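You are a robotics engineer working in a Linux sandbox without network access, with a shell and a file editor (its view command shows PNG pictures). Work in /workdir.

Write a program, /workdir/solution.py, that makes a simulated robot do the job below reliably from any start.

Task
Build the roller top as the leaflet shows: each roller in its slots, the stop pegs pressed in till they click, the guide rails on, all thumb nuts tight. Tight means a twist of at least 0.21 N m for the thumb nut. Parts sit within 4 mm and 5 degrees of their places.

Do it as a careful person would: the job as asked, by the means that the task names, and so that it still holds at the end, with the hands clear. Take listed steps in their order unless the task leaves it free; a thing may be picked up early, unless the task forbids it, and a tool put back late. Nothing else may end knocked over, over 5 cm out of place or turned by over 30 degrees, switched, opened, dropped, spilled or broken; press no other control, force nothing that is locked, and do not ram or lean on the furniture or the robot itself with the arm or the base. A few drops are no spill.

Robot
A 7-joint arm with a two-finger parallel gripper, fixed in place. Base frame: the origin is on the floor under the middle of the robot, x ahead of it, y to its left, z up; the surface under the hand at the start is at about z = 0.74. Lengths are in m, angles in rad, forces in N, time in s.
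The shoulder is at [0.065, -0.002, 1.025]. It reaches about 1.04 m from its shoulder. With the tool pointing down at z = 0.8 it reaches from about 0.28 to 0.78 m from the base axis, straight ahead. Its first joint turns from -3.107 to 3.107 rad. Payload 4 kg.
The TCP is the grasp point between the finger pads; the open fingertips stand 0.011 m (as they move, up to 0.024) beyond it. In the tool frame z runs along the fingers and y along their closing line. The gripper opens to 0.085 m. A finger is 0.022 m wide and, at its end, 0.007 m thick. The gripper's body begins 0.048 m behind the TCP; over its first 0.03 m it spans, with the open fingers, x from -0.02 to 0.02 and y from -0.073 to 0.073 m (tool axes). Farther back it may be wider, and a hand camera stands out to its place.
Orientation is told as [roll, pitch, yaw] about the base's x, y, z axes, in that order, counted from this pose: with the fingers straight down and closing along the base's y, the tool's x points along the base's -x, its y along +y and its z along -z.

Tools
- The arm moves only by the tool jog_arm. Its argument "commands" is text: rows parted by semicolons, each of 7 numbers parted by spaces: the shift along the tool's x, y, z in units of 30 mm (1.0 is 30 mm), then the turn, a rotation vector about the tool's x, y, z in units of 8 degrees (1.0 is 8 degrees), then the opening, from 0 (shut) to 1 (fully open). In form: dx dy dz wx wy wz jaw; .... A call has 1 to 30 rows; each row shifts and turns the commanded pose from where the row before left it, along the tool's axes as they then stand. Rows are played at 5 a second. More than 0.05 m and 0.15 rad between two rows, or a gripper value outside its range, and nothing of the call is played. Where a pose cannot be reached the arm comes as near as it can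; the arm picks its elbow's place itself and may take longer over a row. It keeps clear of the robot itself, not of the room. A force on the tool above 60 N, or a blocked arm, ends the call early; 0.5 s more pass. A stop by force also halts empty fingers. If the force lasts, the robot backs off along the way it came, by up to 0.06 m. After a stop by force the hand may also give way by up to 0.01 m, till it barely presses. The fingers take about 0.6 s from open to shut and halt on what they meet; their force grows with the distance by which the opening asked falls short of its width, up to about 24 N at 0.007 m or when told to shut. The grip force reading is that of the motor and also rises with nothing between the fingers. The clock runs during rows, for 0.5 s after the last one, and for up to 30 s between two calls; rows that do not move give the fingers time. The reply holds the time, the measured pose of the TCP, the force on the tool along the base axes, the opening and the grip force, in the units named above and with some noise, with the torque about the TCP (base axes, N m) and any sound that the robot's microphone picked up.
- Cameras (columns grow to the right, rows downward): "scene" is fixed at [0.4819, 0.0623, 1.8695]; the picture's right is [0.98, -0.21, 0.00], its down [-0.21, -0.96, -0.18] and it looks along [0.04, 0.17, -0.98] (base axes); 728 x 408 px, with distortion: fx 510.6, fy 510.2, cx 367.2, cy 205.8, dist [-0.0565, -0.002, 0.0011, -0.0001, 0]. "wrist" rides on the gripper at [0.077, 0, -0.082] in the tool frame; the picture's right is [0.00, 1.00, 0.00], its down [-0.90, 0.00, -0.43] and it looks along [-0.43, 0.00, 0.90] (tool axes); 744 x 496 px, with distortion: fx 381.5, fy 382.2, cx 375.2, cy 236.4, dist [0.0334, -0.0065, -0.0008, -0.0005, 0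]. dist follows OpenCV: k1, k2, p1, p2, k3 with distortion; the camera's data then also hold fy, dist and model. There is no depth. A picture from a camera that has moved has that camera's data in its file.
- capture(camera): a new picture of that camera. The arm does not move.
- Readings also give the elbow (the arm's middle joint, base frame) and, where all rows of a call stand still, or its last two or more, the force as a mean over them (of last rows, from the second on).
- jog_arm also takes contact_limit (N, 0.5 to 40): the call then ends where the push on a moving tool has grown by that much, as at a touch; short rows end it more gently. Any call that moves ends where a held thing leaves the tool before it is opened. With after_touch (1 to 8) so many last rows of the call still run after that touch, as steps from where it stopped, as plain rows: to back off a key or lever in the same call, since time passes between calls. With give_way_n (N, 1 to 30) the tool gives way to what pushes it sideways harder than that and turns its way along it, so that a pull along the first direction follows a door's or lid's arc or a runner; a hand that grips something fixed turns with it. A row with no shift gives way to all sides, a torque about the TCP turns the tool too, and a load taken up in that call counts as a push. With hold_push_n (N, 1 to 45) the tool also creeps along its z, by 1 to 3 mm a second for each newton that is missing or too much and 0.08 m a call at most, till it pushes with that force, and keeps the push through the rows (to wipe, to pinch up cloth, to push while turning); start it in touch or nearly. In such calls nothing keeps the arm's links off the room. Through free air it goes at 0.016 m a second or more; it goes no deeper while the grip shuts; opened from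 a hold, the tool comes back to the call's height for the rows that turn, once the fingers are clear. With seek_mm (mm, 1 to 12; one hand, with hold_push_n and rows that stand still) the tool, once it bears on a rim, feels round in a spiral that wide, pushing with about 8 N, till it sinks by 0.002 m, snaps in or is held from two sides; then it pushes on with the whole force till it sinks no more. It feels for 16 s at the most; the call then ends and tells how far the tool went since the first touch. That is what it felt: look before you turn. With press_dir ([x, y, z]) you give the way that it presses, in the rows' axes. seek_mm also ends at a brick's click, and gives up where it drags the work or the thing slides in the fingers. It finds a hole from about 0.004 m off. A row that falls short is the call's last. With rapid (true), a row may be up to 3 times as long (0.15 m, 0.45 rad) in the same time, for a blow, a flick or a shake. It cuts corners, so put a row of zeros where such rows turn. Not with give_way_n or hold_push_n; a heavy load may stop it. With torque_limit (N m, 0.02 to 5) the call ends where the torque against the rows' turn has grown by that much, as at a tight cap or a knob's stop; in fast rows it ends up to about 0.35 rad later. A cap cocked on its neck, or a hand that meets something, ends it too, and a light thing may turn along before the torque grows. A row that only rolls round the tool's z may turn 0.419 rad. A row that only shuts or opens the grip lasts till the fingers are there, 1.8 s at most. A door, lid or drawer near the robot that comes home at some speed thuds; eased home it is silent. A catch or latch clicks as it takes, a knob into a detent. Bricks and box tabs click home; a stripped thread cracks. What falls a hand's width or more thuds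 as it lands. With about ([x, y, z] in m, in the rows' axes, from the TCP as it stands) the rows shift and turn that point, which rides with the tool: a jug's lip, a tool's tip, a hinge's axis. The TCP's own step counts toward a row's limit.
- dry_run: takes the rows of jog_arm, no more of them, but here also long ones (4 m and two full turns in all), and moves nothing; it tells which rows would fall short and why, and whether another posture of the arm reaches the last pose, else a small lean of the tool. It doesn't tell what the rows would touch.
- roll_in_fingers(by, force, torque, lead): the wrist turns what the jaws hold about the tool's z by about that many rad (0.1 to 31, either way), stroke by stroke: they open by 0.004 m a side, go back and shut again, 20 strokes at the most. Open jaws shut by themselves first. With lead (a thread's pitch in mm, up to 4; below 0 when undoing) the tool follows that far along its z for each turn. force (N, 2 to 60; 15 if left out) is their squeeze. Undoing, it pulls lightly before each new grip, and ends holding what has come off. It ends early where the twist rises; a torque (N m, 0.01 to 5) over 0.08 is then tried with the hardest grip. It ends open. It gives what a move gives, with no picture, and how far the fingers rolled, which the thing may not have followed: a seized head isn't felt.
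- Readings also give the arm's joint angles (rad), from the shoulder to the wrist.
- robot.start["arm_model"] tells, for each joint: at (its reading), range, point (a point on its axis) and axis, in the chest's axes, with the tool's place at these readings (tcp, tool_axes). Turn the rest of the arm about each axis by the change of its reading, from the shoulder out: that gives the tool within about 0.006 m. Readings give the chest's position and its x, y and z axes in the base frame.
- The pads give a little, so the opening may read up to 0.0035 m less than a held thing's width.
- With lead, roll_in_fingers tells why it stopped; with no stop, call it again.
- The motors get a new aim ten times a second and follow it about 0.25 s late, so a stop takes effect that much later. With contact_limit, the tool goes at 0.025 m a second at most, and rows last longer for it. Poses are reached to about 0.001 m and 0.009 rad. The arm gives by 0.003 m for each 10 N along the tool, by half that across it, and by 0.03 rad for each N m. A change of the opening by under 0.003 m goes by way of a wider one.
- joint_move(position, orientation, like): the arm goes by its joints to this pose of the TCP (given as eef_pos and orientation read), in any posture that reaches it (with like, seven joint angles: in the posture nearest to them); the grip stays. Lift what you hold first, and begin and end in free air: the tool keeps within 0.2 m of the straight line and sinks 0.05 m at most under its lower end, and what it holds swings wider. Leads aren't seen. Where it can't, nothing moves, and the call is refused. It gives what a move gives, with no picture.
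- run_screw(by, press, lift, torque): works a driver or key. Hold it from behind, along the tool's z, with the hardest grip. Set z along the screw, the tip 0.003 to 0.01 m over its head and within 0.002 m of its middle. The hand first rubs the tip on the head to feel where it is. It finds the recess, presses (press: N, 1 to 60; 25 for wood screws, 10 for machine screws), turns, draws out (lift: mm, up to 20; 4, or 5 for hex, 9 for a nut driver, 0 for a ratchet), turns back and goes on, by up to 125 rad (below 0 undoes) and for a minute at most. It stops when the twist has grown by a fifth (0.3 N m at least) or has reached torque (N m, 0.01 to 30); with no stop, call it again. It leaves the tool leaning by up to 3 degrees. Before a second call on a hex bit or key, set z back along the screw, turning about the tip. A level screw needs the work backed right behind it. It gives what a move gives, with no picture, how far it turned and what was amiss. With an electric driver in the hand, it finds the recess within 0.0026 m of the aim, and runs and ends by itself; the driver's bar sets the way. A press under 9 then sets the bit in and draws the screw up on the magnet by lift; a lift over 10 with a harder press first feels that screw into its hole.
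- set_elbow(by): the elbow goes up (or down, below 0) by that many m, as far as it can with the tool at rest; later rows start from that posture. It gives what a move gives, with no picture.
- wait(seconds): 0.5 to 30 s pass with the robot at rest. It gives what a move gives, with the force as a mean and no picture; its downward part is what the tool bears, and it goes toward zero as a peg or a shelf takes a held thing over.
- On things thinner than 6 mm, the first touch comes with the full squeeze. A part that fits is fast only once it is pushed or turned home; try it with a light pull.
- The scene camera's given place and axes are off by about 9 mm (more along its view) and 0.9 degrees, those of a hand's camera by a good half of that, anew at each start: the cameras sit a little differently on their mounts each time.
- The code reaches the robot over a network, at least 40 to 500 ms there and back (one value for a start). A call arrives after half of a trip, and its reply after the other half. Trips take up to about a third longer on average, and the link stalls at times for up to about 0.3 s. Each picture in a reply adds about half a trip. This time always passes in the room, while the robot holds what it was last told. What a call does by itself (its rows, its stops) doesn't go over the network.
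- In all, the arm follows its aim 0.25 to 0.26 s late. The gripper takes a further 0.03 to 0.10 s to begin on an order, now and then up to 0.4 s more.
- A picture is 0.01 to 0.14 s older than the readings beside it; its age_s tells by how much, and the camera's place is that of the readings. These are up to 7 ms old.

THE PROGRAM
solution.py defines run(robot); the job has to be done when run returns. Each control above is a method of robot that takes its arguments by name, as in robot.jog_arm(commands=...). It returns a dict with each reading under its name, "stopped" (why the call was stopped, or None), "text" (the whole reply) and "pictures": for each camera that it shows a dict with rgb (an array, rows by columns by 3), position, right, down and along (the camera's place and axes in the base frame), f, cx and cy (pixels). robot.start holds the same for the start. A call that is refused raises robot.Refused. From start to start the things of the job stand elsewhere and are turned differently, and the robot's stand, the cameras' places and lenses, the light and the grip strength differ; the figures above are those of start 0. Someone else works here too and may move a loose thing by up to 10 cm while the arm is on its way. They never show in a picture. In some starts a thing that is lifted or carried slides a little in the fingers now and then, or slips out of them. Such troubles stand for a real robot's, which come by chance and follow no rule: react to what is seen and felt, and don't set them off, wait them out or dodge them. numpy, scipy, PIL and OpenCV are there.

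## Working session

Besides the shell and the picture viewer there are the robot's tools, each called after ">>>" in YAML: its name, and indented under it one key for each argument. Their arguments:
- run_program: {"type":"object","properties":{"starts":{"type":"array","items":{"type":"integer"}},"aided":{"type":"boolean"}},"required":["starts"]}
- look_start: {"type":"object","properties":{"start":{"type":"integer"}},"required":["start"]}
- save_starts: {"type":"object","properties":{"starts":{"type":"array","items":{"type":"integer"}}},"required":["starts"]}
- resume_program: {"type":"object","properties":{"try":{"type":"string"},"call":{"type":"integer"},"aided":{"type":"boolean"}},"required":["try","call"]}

Start 0 reads:
time_s: 0.0
eef_pos: [0.1892, 0.419, 1.0043]
orientation: [0.0, 0.0, 0.0]
ft_force: [-0.2, -0.2, 0.4]
wrist_torque: [0.04, 0.0, -0.02]
opening: 0.0851
grasp_force: 0.0
joint angles: [1.267, 0.347, 0.0, 1.571, 0.0, 1.223, 1.873]
elbow: [0.1064, 0.1343, 1.4206]
chest position: [0.0, -0.0, 1.0247]
chest axes: [[1.0, 0.0, 0.0], [0.0, 1.0, 0.0], [0.0, 0.0, 1.0]]
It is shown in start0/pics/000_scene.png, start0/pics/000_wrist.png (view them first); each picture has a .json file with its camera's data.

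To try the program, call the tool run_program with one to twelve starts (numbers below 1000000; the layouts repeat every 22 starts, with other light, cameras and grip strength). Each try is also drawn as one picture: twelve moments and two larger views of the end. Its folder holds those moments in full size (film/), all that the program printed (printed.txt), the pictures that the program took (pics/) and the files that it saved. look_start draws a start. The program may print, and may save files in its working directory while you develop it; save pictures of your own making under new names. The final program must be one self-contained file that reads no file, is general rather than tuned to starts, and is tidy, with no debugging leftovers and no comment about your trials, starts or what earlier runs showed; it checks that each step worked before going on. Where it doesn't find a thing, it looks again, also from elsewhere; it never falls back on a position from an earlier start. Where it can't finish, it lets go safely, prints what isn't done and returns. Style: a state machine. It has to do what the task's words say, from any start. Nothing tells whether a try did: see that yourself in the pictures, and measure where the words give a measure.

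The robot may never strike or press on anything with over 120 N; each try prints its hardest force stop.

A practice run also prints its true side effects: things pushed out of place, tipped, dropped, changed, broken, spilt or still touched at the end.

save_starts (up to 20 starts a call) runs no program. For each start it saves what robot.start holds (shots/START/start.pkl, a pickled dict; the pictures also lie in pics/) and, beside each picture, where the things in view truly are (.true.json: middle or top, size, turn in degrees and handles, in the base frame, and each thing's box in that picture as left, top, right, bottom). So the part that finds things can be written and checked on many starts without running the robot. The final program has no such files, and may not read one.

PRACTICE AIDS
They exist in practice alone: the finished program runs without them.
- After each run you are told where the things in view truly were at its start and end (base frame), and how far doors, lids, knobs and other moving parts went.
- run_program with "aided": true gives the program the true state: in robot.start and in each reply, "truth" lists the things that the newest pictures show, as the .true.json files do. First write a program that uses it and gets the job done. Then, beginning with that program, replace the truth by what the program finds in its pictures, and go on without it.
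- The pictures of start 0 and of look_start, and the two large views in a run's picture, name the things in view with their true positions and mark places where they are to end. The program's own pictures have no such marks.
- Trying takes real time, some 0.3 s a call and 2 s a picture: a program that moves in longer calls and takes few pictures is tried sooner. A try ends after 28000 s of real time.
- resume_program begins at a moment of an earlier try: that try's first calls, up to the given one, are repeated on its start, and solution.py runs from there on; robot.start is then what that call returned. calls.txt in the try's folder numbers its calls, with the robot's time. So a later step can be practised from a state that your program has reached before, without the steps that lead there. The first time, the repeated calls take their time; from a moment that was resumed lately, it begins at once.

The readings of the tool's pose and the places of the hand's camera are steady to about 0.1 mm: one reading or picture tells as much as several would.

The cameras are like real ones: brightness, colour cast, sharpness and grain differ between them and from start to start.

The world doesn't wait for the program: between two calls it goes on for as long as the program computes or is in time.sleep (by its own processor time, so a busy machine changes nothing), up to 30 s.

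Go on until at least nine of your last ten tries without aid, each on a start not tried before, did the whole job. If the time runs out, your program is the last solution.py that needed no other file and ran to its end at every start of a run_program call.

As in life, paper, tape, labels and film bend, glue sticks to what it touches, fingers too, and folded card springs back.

```bash
cd /workdir; ls -laR . | head -50; cat start0/pics/*.json; nproc; free -g; python3 -V
```

```text
.:
total 16
drwxr-xr-x  4 agent agent 4096 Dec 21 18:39 .
drwxr-xr-x 22 root  root  4096 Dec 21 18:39 ..
drwxr-xr-x  2 agent agent 4096 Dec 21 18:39 pics
drwxr-xr-x  3 agent agent 4096 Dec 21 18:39 start0

./pics:
total 8
drwxr-xr-x 2 agent agent 4096 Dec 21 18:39 .
drwxr-xr-x 4 agent agent 4096 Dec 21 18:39 ..

./start0:
total 12
drwxr-xr-x 3 agent agent 4096 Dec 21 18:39 .
drwxr-xr-x 4 agent agent 4096 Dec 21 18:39 ..
drwxr-xr-x 2 agent agent 4096 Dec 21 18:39 pics

./start0/pics:
total 868
drwxr-xr-x 2 agent agent   4096 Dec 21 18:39 .
drwxr-xr-x 3 agent agent   4096 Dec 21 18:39 ..
-rw-r--r-- 1 agent agent    277 Jan  1  1970 000_scene.json
-rw-r--r-- 1 agent agent 417545 Jan  1  1970 000_scene.png
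-rw-r--r-- 1 agent agent    275 Jan  1  1970 000_wrist.json
-rw-r--r-- 1 agent agent 451511 Jan  1  1970 000_wrist.png
{"position": [0.4819, 0.0623, 1.8695], "right": [0.9775, -0.2109, 0.0], "down": [-0.2076, -0.9624, -0.1751], "along": [0.0369, 0.1712, -0.9845], "f": 510.6, "cx": 367.2, "cy": 205.8, "fy": 510.2, "dist": [-0.0565, -0.002, 0.0011, -0.0001, 0], "model": "radial", "age_s": 0.044}{"position": [0.1126, 0.42, 1.0865], "right": [0.0007, 1.0, -0.0004], "down": [0.9027, -0.0005, 0.4303], "along": [0.4303, -0.0006, -0.9027], "f": 381.5, "cx": 375.2, "cy": 236.4, "fy": 382.2, "dist": [0.0334, -0.0065, -0.0008, -0.0005, 0], "model": "radial", "age_s": 0.021}2
               total        used        free      shared  buff/cache   available
Mem:               3           0           3           0           0           3
Swap:              0           0           0
Python 3.13.15
```

View /workdir/start0/pics/000_scene.png

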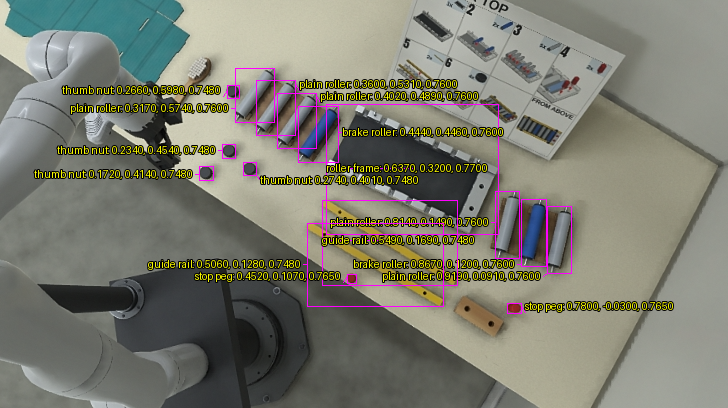

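View /workdir/start0/pics/000_wrist.png

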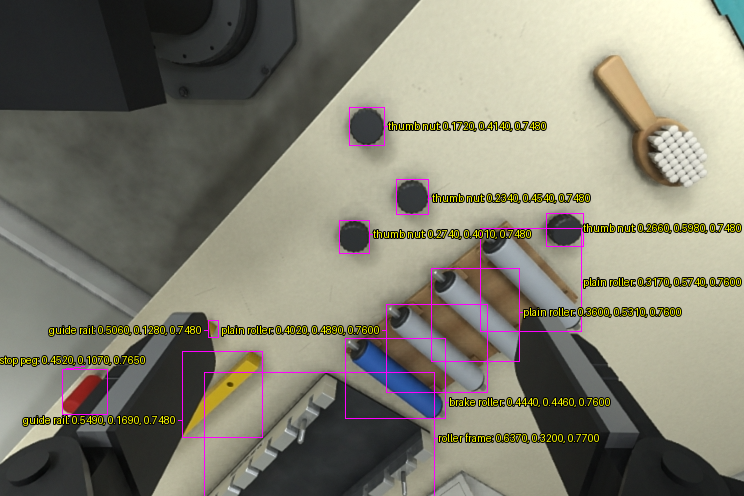

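>>> save_starts:
  starts: [0,1,2,3,4,5,6,7,8,9,10,11,12,13,14,15,16,17,18,19]

```text
shots/0: start.pkl, pics/000_scene.true.json, pics/000_wrist.true.json
shots/1: start.pkl, pics/000_scene.true.json, pics/000_wrist.true.json
shots/2: start.pkl, pics/000_scene.true.json, pics/000_wrist.true.json
shots/3: start.pkl, pics/000_scene.true.json, pics/000_wrist.true.json
shots/4: start.pkl, pics/000_scene.true.json, pics/000_wrist.true.json
shots/5: start.pkl, pics/000_scene.true.json, pics/000_wrist.true.json
shots/6: start.pkl, pics/000_scene.true.json, pics/000_wrist.true.json
shots/7: start.pkl, pics/000_scene.true.json, pics/000_wrist.true.json
shots/8: start.pkl, pics/000_scene.true.json, pics/000_wrist.true.json
shots/9: start.pkl, pics/000_scene.true.json, pics/000_wrist.true.json
shots/10: start.pkl, pics/000_scene.true.json, pics/000_wrist.true.json
shots/11: start.pkl, pics/000_scene.true.json, pics/000_wrist.true.json
shots/12: start.pkl, pics/000_scene.true.json, pics/000_wrist.true.json
shots/13: start.pkl, pics/000_scene.true.json, pics/000_wrist.true.json
shots/14: start.pkl, pics/000_scene.true.json, pics/000_wrist.true.json
shots/15: start.pkl, pics/000_scene.true.json, pics/000_wrist.true.json
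shots/16: start.pkl, pics/000_scene.true.json, pics/000_wrist.true.json
shots/17: start.pkl, pics/000_scene.true.json, pics/000_wrist.true.json
shots/18: start.pkl, pics/000_scene.true.json, pics/000_wrist.true.json
shots/19: start.pkl, pics/000_scene.true.json, pics/000_wrist.true.json
```

```bash
cd /workdir; ls -R shots/0; cat shots/0/pics/000_scene.true.json; echo; python3 -c "
import pickle
d=pickle.load(open('shots/0/start.pkl','rb'))
for k,v in d.items():
    if k=='pictures':
        for c,p in v.items():
            print(c,{a:(b if a!='rgb' else b.shape) for a,b in p.items()})
    else: print(k,':',v)
"; pip list 2>/dev/null
```

```text
shots/0:
pics
start.pkl

shots/0/pics:
000_scene.json
000_scene.png
000_scene.true.json
000_wrist.json
000_wrist.png
000_wrist.true.json
{"time_s": 0.0, "things": [{"name": "roller frame", "centre": [0.637, 0.32, 0.77], "size": [0.35, 0.161, 0.061], "yaw": -38.0, "tilt": 0, "foot_top_z": [0.74, 0.801], "box": [326, 104, 498, 234]}, {"name": "plain roller", "centre": [0.317, 0.574, 0.76], "size": [0.028, 0.028, 0.154], "yaw": -45.0, "tilt": 90, "foot_top_z": [0.745, 0.775], "box": [235, 68, 274, 122]}, {"name": "plain roller", "centre": [0.402, 0.489, 0.76], "size": [0.028, 0.028, 0.154], "yaw": -45.0, "tilt": 90, "foot_top_z": [0.745, 0.775], "box": [277, 93, 316, 148]}, {"name": "plain roller", "centre": [0.814, 0.149, 0.76], "size": [0.028, 0.028, 0.154], "yaw": -29.0, "tilt": 90, "foot_top_z": [0.745, 0.775], "box": [495, 191, 519, 258]}, {"name": "brake roller", "centre": [0.444, 0.446, 0.76], "size": [0.028, 0.028, 0.154], "yaw": -45.0, "tilt": 90, "foot_top_z": [0.745, 0.775], "box": [298, 106, 338, 162]}, {"name": "plain roller", "centre": [0.919, 0.091, 0.76], "size": [0.028, 0.028, 0.154], "yaw": -29.0, "tilt": 90, "foot_top_z":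 [0.745, 0.775], "box": [547, 206, 571, 273]}, {"name": "plain roller", "centre": [0.36, 0.531, 0.76], "size": [0.028, 0.028, 0.154], "yaw": -45.0, "tilt": 90, "foot_top_z": [0.745, 0.775], "box": [256, 80, 295, 135]}, {"name": "brake roller", "centre": [0.867, 0.12, 0.76], "size": [0.028, 0.028, 0.154], "yaw": -29.0, "tilt": 90, "foot_top_z": [0.745, 0.775], "box": [521, 199, 546, 266]}, {"name": "guide rail", "centre": [0.506, 0.128, 0.748], "size": [0.34, 0.016, 0.016], "yaw": -43.0, "tilt": 0, "foot_top_z": [0.74, 0.756], "box": [307, 223, 443, 306]}, {"name": "guide rail", "centre": [0.549, 0.169, 0.748], "size": [0.34, 0.016, 0.016], "yaw": -44.0, "tilt": 0, "foot_top_z": [0.74, 0.756], "box": [322, 200, 457, 285]}, {"name": "thumb nut", "centre": [0.234, 0.454, 0.748], "size": [0.028, 0.028, 0.017], "yaw": 50.0, "tilt": 0, "foot_top_z": [0.74, 0.757], "box": [222, 144, 235, 158]}, {"name": "thumb nut", "centre": [0.266, 0.598, 0.748], "size": [0.028, 0.028, 0.017], "yaw": 110.0, "tilt": 0, "foot_top_z": [0.74, 0.757], "box": [227, 85, 239, 98]}, {"name": "thumb nut", "centre": [0.274, 0.401, 0.748], "size": [0.028, 0.028, 0.017], "yaw": 167.0, "tilt": 0, "foot_top_z": [0.74, 0.757], "box": [243, 162, 256, 175]}, {"name": "thumb nut", "centre": [0.172, 0.414, 0.748], "size": [0.028, 0.028, 0.017], "yaw": 137.0, "tilt": 0, "foot_top_z": [0.74, 0.757], "box": [199, 166, 213, 180]}, {"name": "stop peg", "centre": [0.452, 0.107, 0.765], "size": [0.02, 0.02, 0.05], "yaw": 168.0, "tilt": 0, "foot_top_z": [0.74, 0.79], "box": [347, 274, 356, 283]}, {"name": "stop peg", "centre": [0.78, -0.03, 0.765], "size": [0.02, 0.02, 0.05], "yaw": 2.0, "tilt": 0, "foot_top_z": [0.74, 0.79], "box": [507, 303, 521, 313]}]}
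stopped : None
text : time_s: 0.0
eef_pos: [0.1892, 0.419, 1.0043]
orientation: [0.0, 0.0, 0.0]
ft_force: [-0.2, -0.2, 0.4]
wrist_torque: [0.04, 0.0, -0.02]
opening: 0.0851
grasp_force: 0.0
joint angles: [1.267, 0.347, 0.0, 1.571, 0.0, 1.223, 1.873]
elbow: [0.1064, 0.1343, 1.4206]
chest position: [0.0, -0.0, 1.0247]
chest axes: [[1.0, 0.0, 0.0], [0.0, 1.0, 0.0], [0.0, 0.0, 1.0]]
time_s : 0.0
eef_pos : [0.1892, 0.419, 1.0043]
orientation : [0.0, 0.0, 0.0]
ft_force : [-0.2, -0.2, 0.4]
wrist_torque : [0.04, 0.0, -0.02]
opening : 0.0851
grasp_force : 0.0
joint angles : [1.267, 0.347, 0.0, 1.571, 0.0, 1.223, 1.873]
elbow : [0.1064, 0.1343, 1.4206]
chest position : [0.0, -0.0, 1.0247]
chest axes : [[1.0, 0.0, 0.0], [0.0, 1.0, 0.0], [0.0, 0.0, 1.0]]
scene {'position': array([0.4819, 0.0623, 1.8695]), 'right': array([ 0.9775, -0.2109,  0.    ]), 'down': array([-0.2076, -0.9624, -0.1751]), 'along': array([ 0.0369,  0.1712, -0.9845]), 'f': 510.6, 'cx': 367.2, 'cy': 205.8, 'fy': 510.2, 'dist': array([-0.0565, -0.002 ,  0.0011, -0.0001,  0.    ]), 'model': 'radial', 'age_s': 0.044, 'rgb': (408, 728, 3)}
wrist {'position': array([0.1126, 0.42  , 1.0865]), 'right': array([ 7.e-04,  1.e+00, -4.e-04]), 'down': array([ 9.027e-01, -5.000e-04,  4.303e-01]), 'along': array([ 4.303e-01, -6.000e-04, -9.027e-01]), 'f': 381.5, 'cx': 375.2, 'cy': 236.4, 'fy': 382.2, 'dist': array([ 0.0334, -0.0065, -0.0008, -0.0005,  0.    ]), 'model': 'radial', 'age_s': 0.021, 'rgb': (496, 744, 3)}
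arm_model : {'at': [1.26781, 0.34645, -0.00052, 1.57097, 0.00017, 1.22417, 1.87309], 'range': [[-3.05433, 3.05433], [-2.19911, 2.19911], [-3.05433, 3.05433], [0.03491, 2.53073], [-3.05433, 3.05433], [-2.04204, 2.04204], [-3.05433, 3.05433]], 'point': [[0.06, 0.0, -0.1284], [0.0651, -0.0016, 0.0], [0.0925, 0.0647, 0.1979], [0.1078, 0.1348, 0.3958], [0.1601, 0.3238, 0.3249], [0.1896, 0.419, 0.2889], [0.1894, 0.419, 0.1215]], 'axis': [[0.0, 0.0, 1.0], [-0.9544, 0.2984, 0.0], [-0.1013, -0.3241, -0.9406], [-0.9546, 0.2979, 0.0002], [-0.2801, -0.8978, 0.3398], [-0.9546, 0.2979, 0.0001], [0.0001, 0.0, 1.0]], 'slides': [False, False, False, False, False, False, False], 'tcp': [0.1894, 0.419, -0.0206], 'tool_axes': [[-1.0, 0.0001, 0.0001], [0.0001, 1.0, 0.0], [-0.0001, 0.0, -1.0]]}
```

>>> save_starts:
  starts: [20,21,22,23,24,25,26,27,28,29,30,31,32,33,34,35,36,37,38,39]

```text
shots/20: start.pkl, pics/000_scene.true.json, pics/000_wrist.true.json
shots/21: start.pkl, pics/000_scene.true.json, pics/000_wrist.true.json
shots/22: start.pkl, pics/000_scene.true.json, pics/000_wrist.true.json
shots/23: start.pkl, pics/000_scene.true.json, pics/000_wrist.true.json
shots/24: start.pkl, pics/000_scene.true.json, pics/000_wrist.true.json
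shots/25: start.pkl, pics/000_scene.true.json, pics/000_wrist.true.json
shots/26: start.pkl, pics/000_scene.true.json, pics/000_wrist.true.json
shots/27: start.pkl, pics/000_scene.true.json, pics/000_wrist.true.json
shots/28: start.pkl, pics/000_scene.true.json, pics/000_wrist.true.json
shots/29: start.pkl, pics/000_scene.true.json, pics/000_wrist.true.json
shots/30: start.pkl, pics/000_scene.true.json, pics/000_wrist.true.json
shots/31: start.pkl, pics/000_scene.true.json, pics/000_wrist.true.json
shots/32: start.pkl, pics/000_scene.true.json, pics/000_wrist.true.json
shots/33: start.pkl, pics/000_scene.true.json, pics/000_wrist.true.json
shots/34: start.pkl, pics/000_scene.true.json, pics/000_wrist.true.json
shots/35: start.pkl, pics/000_scene.true.json, pics/000_wrist.true.json
shots/36: start.pkl, pics/000_scene.true.json, pics/000_wrist.true.json
shots/37: start.pkl, pics/000_scene.true.json, pics/000_wrist.true.json
shots/38: start.pkl, pics/000_scene.true.json, pics/000_wrist.true.json
shots/39: start.pkl, pics/000_scene.true.json, pics/000_wrist.true.json
```

```bash
cd /workdir; mkdir -p dev/v; python3 -c "
import pickle,cv2,numpy as np
print(cv2.__version__)
ims=[]
for s in range(22):
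    d=pickle.load(open(f'shots/{s}/start.pkl','rb'))
    p=d['pictures']['scene']
    im=p['rgb'][:,:,::-1].copy()
    print(s,im.shape,d['pictures']['wrist']['rgb'].shape,d['eef_pos'],d['orientation'],p['position'],p['along'],p['f'],d['pictures']['wrist']['f'], d['chest position'])
    cv2.putText(im,str(s),(5,25),0,0.9,(0,0,255),2)
    ims.append(cv2.resize(im,(728,408)))
while len(ims)%6: ims.append(ims[0]*0)
for k in range(4):
    g=ims[k*6:k*6+6]
    cv2.imwrite(f'dev/v/m{k}.png',np.vstack([np.hstack(g[i*2:i*2+2]) for i in range(3)]))
d=pickle.load(open(f'shots/0/start.pkl','rb'))
im=d['pictures']['scene']['rgb'][:,:,::-1]
cv2.imwrite('dev/v/z0.png',cv2.resize(im[0:330,190:640],None,fx=3.4,fy=3.4,interpolation=cv2.INTER_CUBIC))
"; which gcc g++ cc; python3 -c "import scipy;print(scipy.__version__)"; python3 -c "import torch"; python3 -c "import mujoco"; python3 -c "import matplotlib"
```

```text
4.12.0
0 (408, 728, 3) (496, 744, 3) [0.1892, 0.419, 1.0043] [0.0, 0.0, 0.0] [0.4819 0.0623 1.8695] [ 0.0369  0.1712 -0.9845] 510.6 381.5 [0.0, -0.0, 1.0247]
1 (408, 728, 3) (496, 744, 3) [0.3852, -0.3779, 0.9981] [0.0, 0.0, 0.0] [0.5496 0.4276 1.4563] [-0.097  -0.7694 -0.6314] 488.5 381.5 [-0.0, 0.0002, 1.0247]
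2 (408, 728, 3) (496, 744, 3) [0.4778, 0.2357, 0.9985] [0.0, 0.0, 0.0] [-0.2498  0.6069  1.4016] [ 0.6336 -0.4412 -0.6356] 472.5 381.5 [-0.0001, 0.0, 1.0245]
3 (408, 728, 3) (496, 744, 3) [0.2304, 0.395, 1.0528] [0.0, 0.0, 0.0] [-0.8985  0.7444  1.8517] [ 0.7704 -0.2696 -0.5778] 523.0 381.5 [-0.0, 0.0001, 1.0249]
4 (408, 728, 3) (496, 744, 3) [0.4699, 0.1789, 1.0523] [0.0, 0.0, 0.0] [-0.3371  0.6241  1.4649] [ 0.7143 -0.2829 -0.6401] 448.5 381.5 [-0.0002, -0.0, 1.0249]
5 (408, 728, 3) (496, 744, 3) [0.2473, 0.3877, 1.0175] [0.0, 0.0, 0.0] [-0.3587  0.3646  1.5156] [ 0.7237 -0.1008 -0.6828] 416.4 381.5 [0.0001, 0.0001, 1.0249]
6 (408, 728, 3) (496, 744, 3) [0.5389, 0.0708, 0.9848] [0.0, 0.0, 0.0] [-0.3408  0.6353  1.4049] [ 0.736  -0.3194 -0.5969] 442.0 381.5 [0.0001, 0.0002, 1.0247]
7 (408, 728, 3) (496, 744, 3) [0.5408, 0.0544, 1.0044] [0.0, 0.0, 0.0] [-0.5342  0.6079  1.7257] [ 0.6825 -0.2496 -0.6869] 523.0 381.5 [0.0002, 0.0, 1.0249]
8 (408, 728, 3) (496, 744, 3) [0.5074, 0.191, 1.0019] [0.0, 0.0, 0.0] [-0.2881  0.3428  1.616 ] [ 0.6456  0.0232 -0.7633] 415.5 381.5 [0.0001, -0.0001, 1.0248]
9 (408, 728, 3) (496, 744, 3) [0.4579, 0.2932, 1.0199] [0.0, 0.0, 0.0] [-0.5508  0.5507  1.842 ] [ 0.6655 -0.1006 -0.7396] 523.0 381.5 [-0.0001, 0.0, 1.0248]
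10 (408, 728, 3) (496, 744, 3) [0.4555, 0.2967, 0.9858] [0.002, 0.0, -0.002] [-0.6053  0.8749  1.545 ] [ 0.7563 -0.3597 -0.5465] 523.0 381.5 [0.0001, 0.0001, 1.0249]
11 (408, 728, 3) (496, 744, 3) [0.5144, -0.1549, 1.0362] [0.0, 0.0, 0.0] [-0.132   0.4111  1.6987] [ 0.5194 -0.1981 -0.8313] 400.6 381.5 [0.0001, 0.0002, 1.0249]
12 (408, 728, 3) (496, 744, 3) [0.4063, 0.1816, 1.0458] [0.0, 0.0, 0.0] [-0.5996  0.5453  1.7078] [ 0.7488 -0.1108 -0.6535] 523.0 381.5 [0.0, -0.0, 1.0249]
13 (408, 728, 3) (496, 744, 3) [0.1181, 0.4444, 1.0486] [0.0, 0.0, 0.0] [0.33   0.1669 1.8555] [ 0.0755  0.211  -0.9746] 523.0 381.5 [-0.0001, -0.0, 1.0248]
14 (408, 728, 3) (496, 744, 3) [0.5382, 0.0756, 0.9951] [0.0, 0.0, 0.0] [-0.3233  0.4162  1.6456] [ 0.6194 -0.0912 -0.7797] 480.1 381.5 [0.0, -0.0002, 1.0248]
15 (408, 728, 3) (496, 744, 3) [0.4135, 0.1697, 1.084] [0.0, 0.0, 0.0] [-0.353   0.5629  1.3901] [ 0.7783 -0.1967 -0.5963] 433.8 381.5 [-0.0, 0.0001, 1.0246]
16 (408, 728, 3) (496, 744, 3) [0.4598, -0.1162, 1.0365] [0.0, 0.0, 0.0] [-0.1628  0.4906  1.5024] [ 0.6327 -0.25   -0.7329] 394.1 381.5 [-0.0001, -0.0, 1.0249]
17 (408, 728, 3) (496, 744, 3) [0.4575, 0.0457, 1.0473] [0.0, -0.001, 0.0] [-0.1295  0.5282  1.6452] [ 0.5393 -0.2064 -0.8164] 385.3 381.5 [-0.0001, 0.0001, 1.0247]
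18 (408, 728, 3) (496, 744, 3) [0.467, 0.0993, 1.0476] [0.0, 0.0, 0.0] [-0.2546  0.3595  1.4745] [ 0.7415 -0.0766 -0.6666] 454.3 381.5 [-0.0001, -0.0002, 1.0246]
19 (408, 728, 3) (496, 744, 3) [0.108, 0.4279, 1.0213] [0.0, 0.0, 0.0] [-0.65    0.3637  1.7184] [ 0.7477 -0.0194 -0.6638] 523.0 381.5 [0.0001, 0.0, 1.0248]
20 (408, 728, 3) (496, 744, 3) [0.1421, 0.4534, 1.0544] [0.0, 0.0, 0.0] [-0.5759  0.3007  2.2343] [ 0.5828  0.0232 -0.8123] 523.0 381.5 [-0.0001, 0.0001, 1.0249]
21 (408, 728, 3) (496, 744, 3) [0.4524, -0.0812, 1.0652] [0.0, 0.0, 0.0] [-0.2862  0.4636  1.4971] [ 0.7105 -0.171  -0.6826] 421.0 381.5 [-0.0, 0.0001, 1.0248]
1.16.1which: no gcc in (/usr/local/sbin:/usr/local/bin:/usr/sbin:/usr/bin:/sbin:/bin)
which: no g++ in (/usr/local/sbin:/usr/local/bin:/usr/sbin:/usr/bin:/sbin:/bin)
which: no cc in (/usr/local/sbin:/usr/local/bin:/usr/sbin:/usr/bin:/sbin:/bin)
Traceback (most recent call last):
  File "<string>", line 1, in <module>
    import torch
ModuleNotFoundError: No module named 'torch'
Traceback (most recent call last):
  File "<string>", line 1, in <module>
    import matplotlib
ModuleNotFoundError: No module named 'matplotlib'
```

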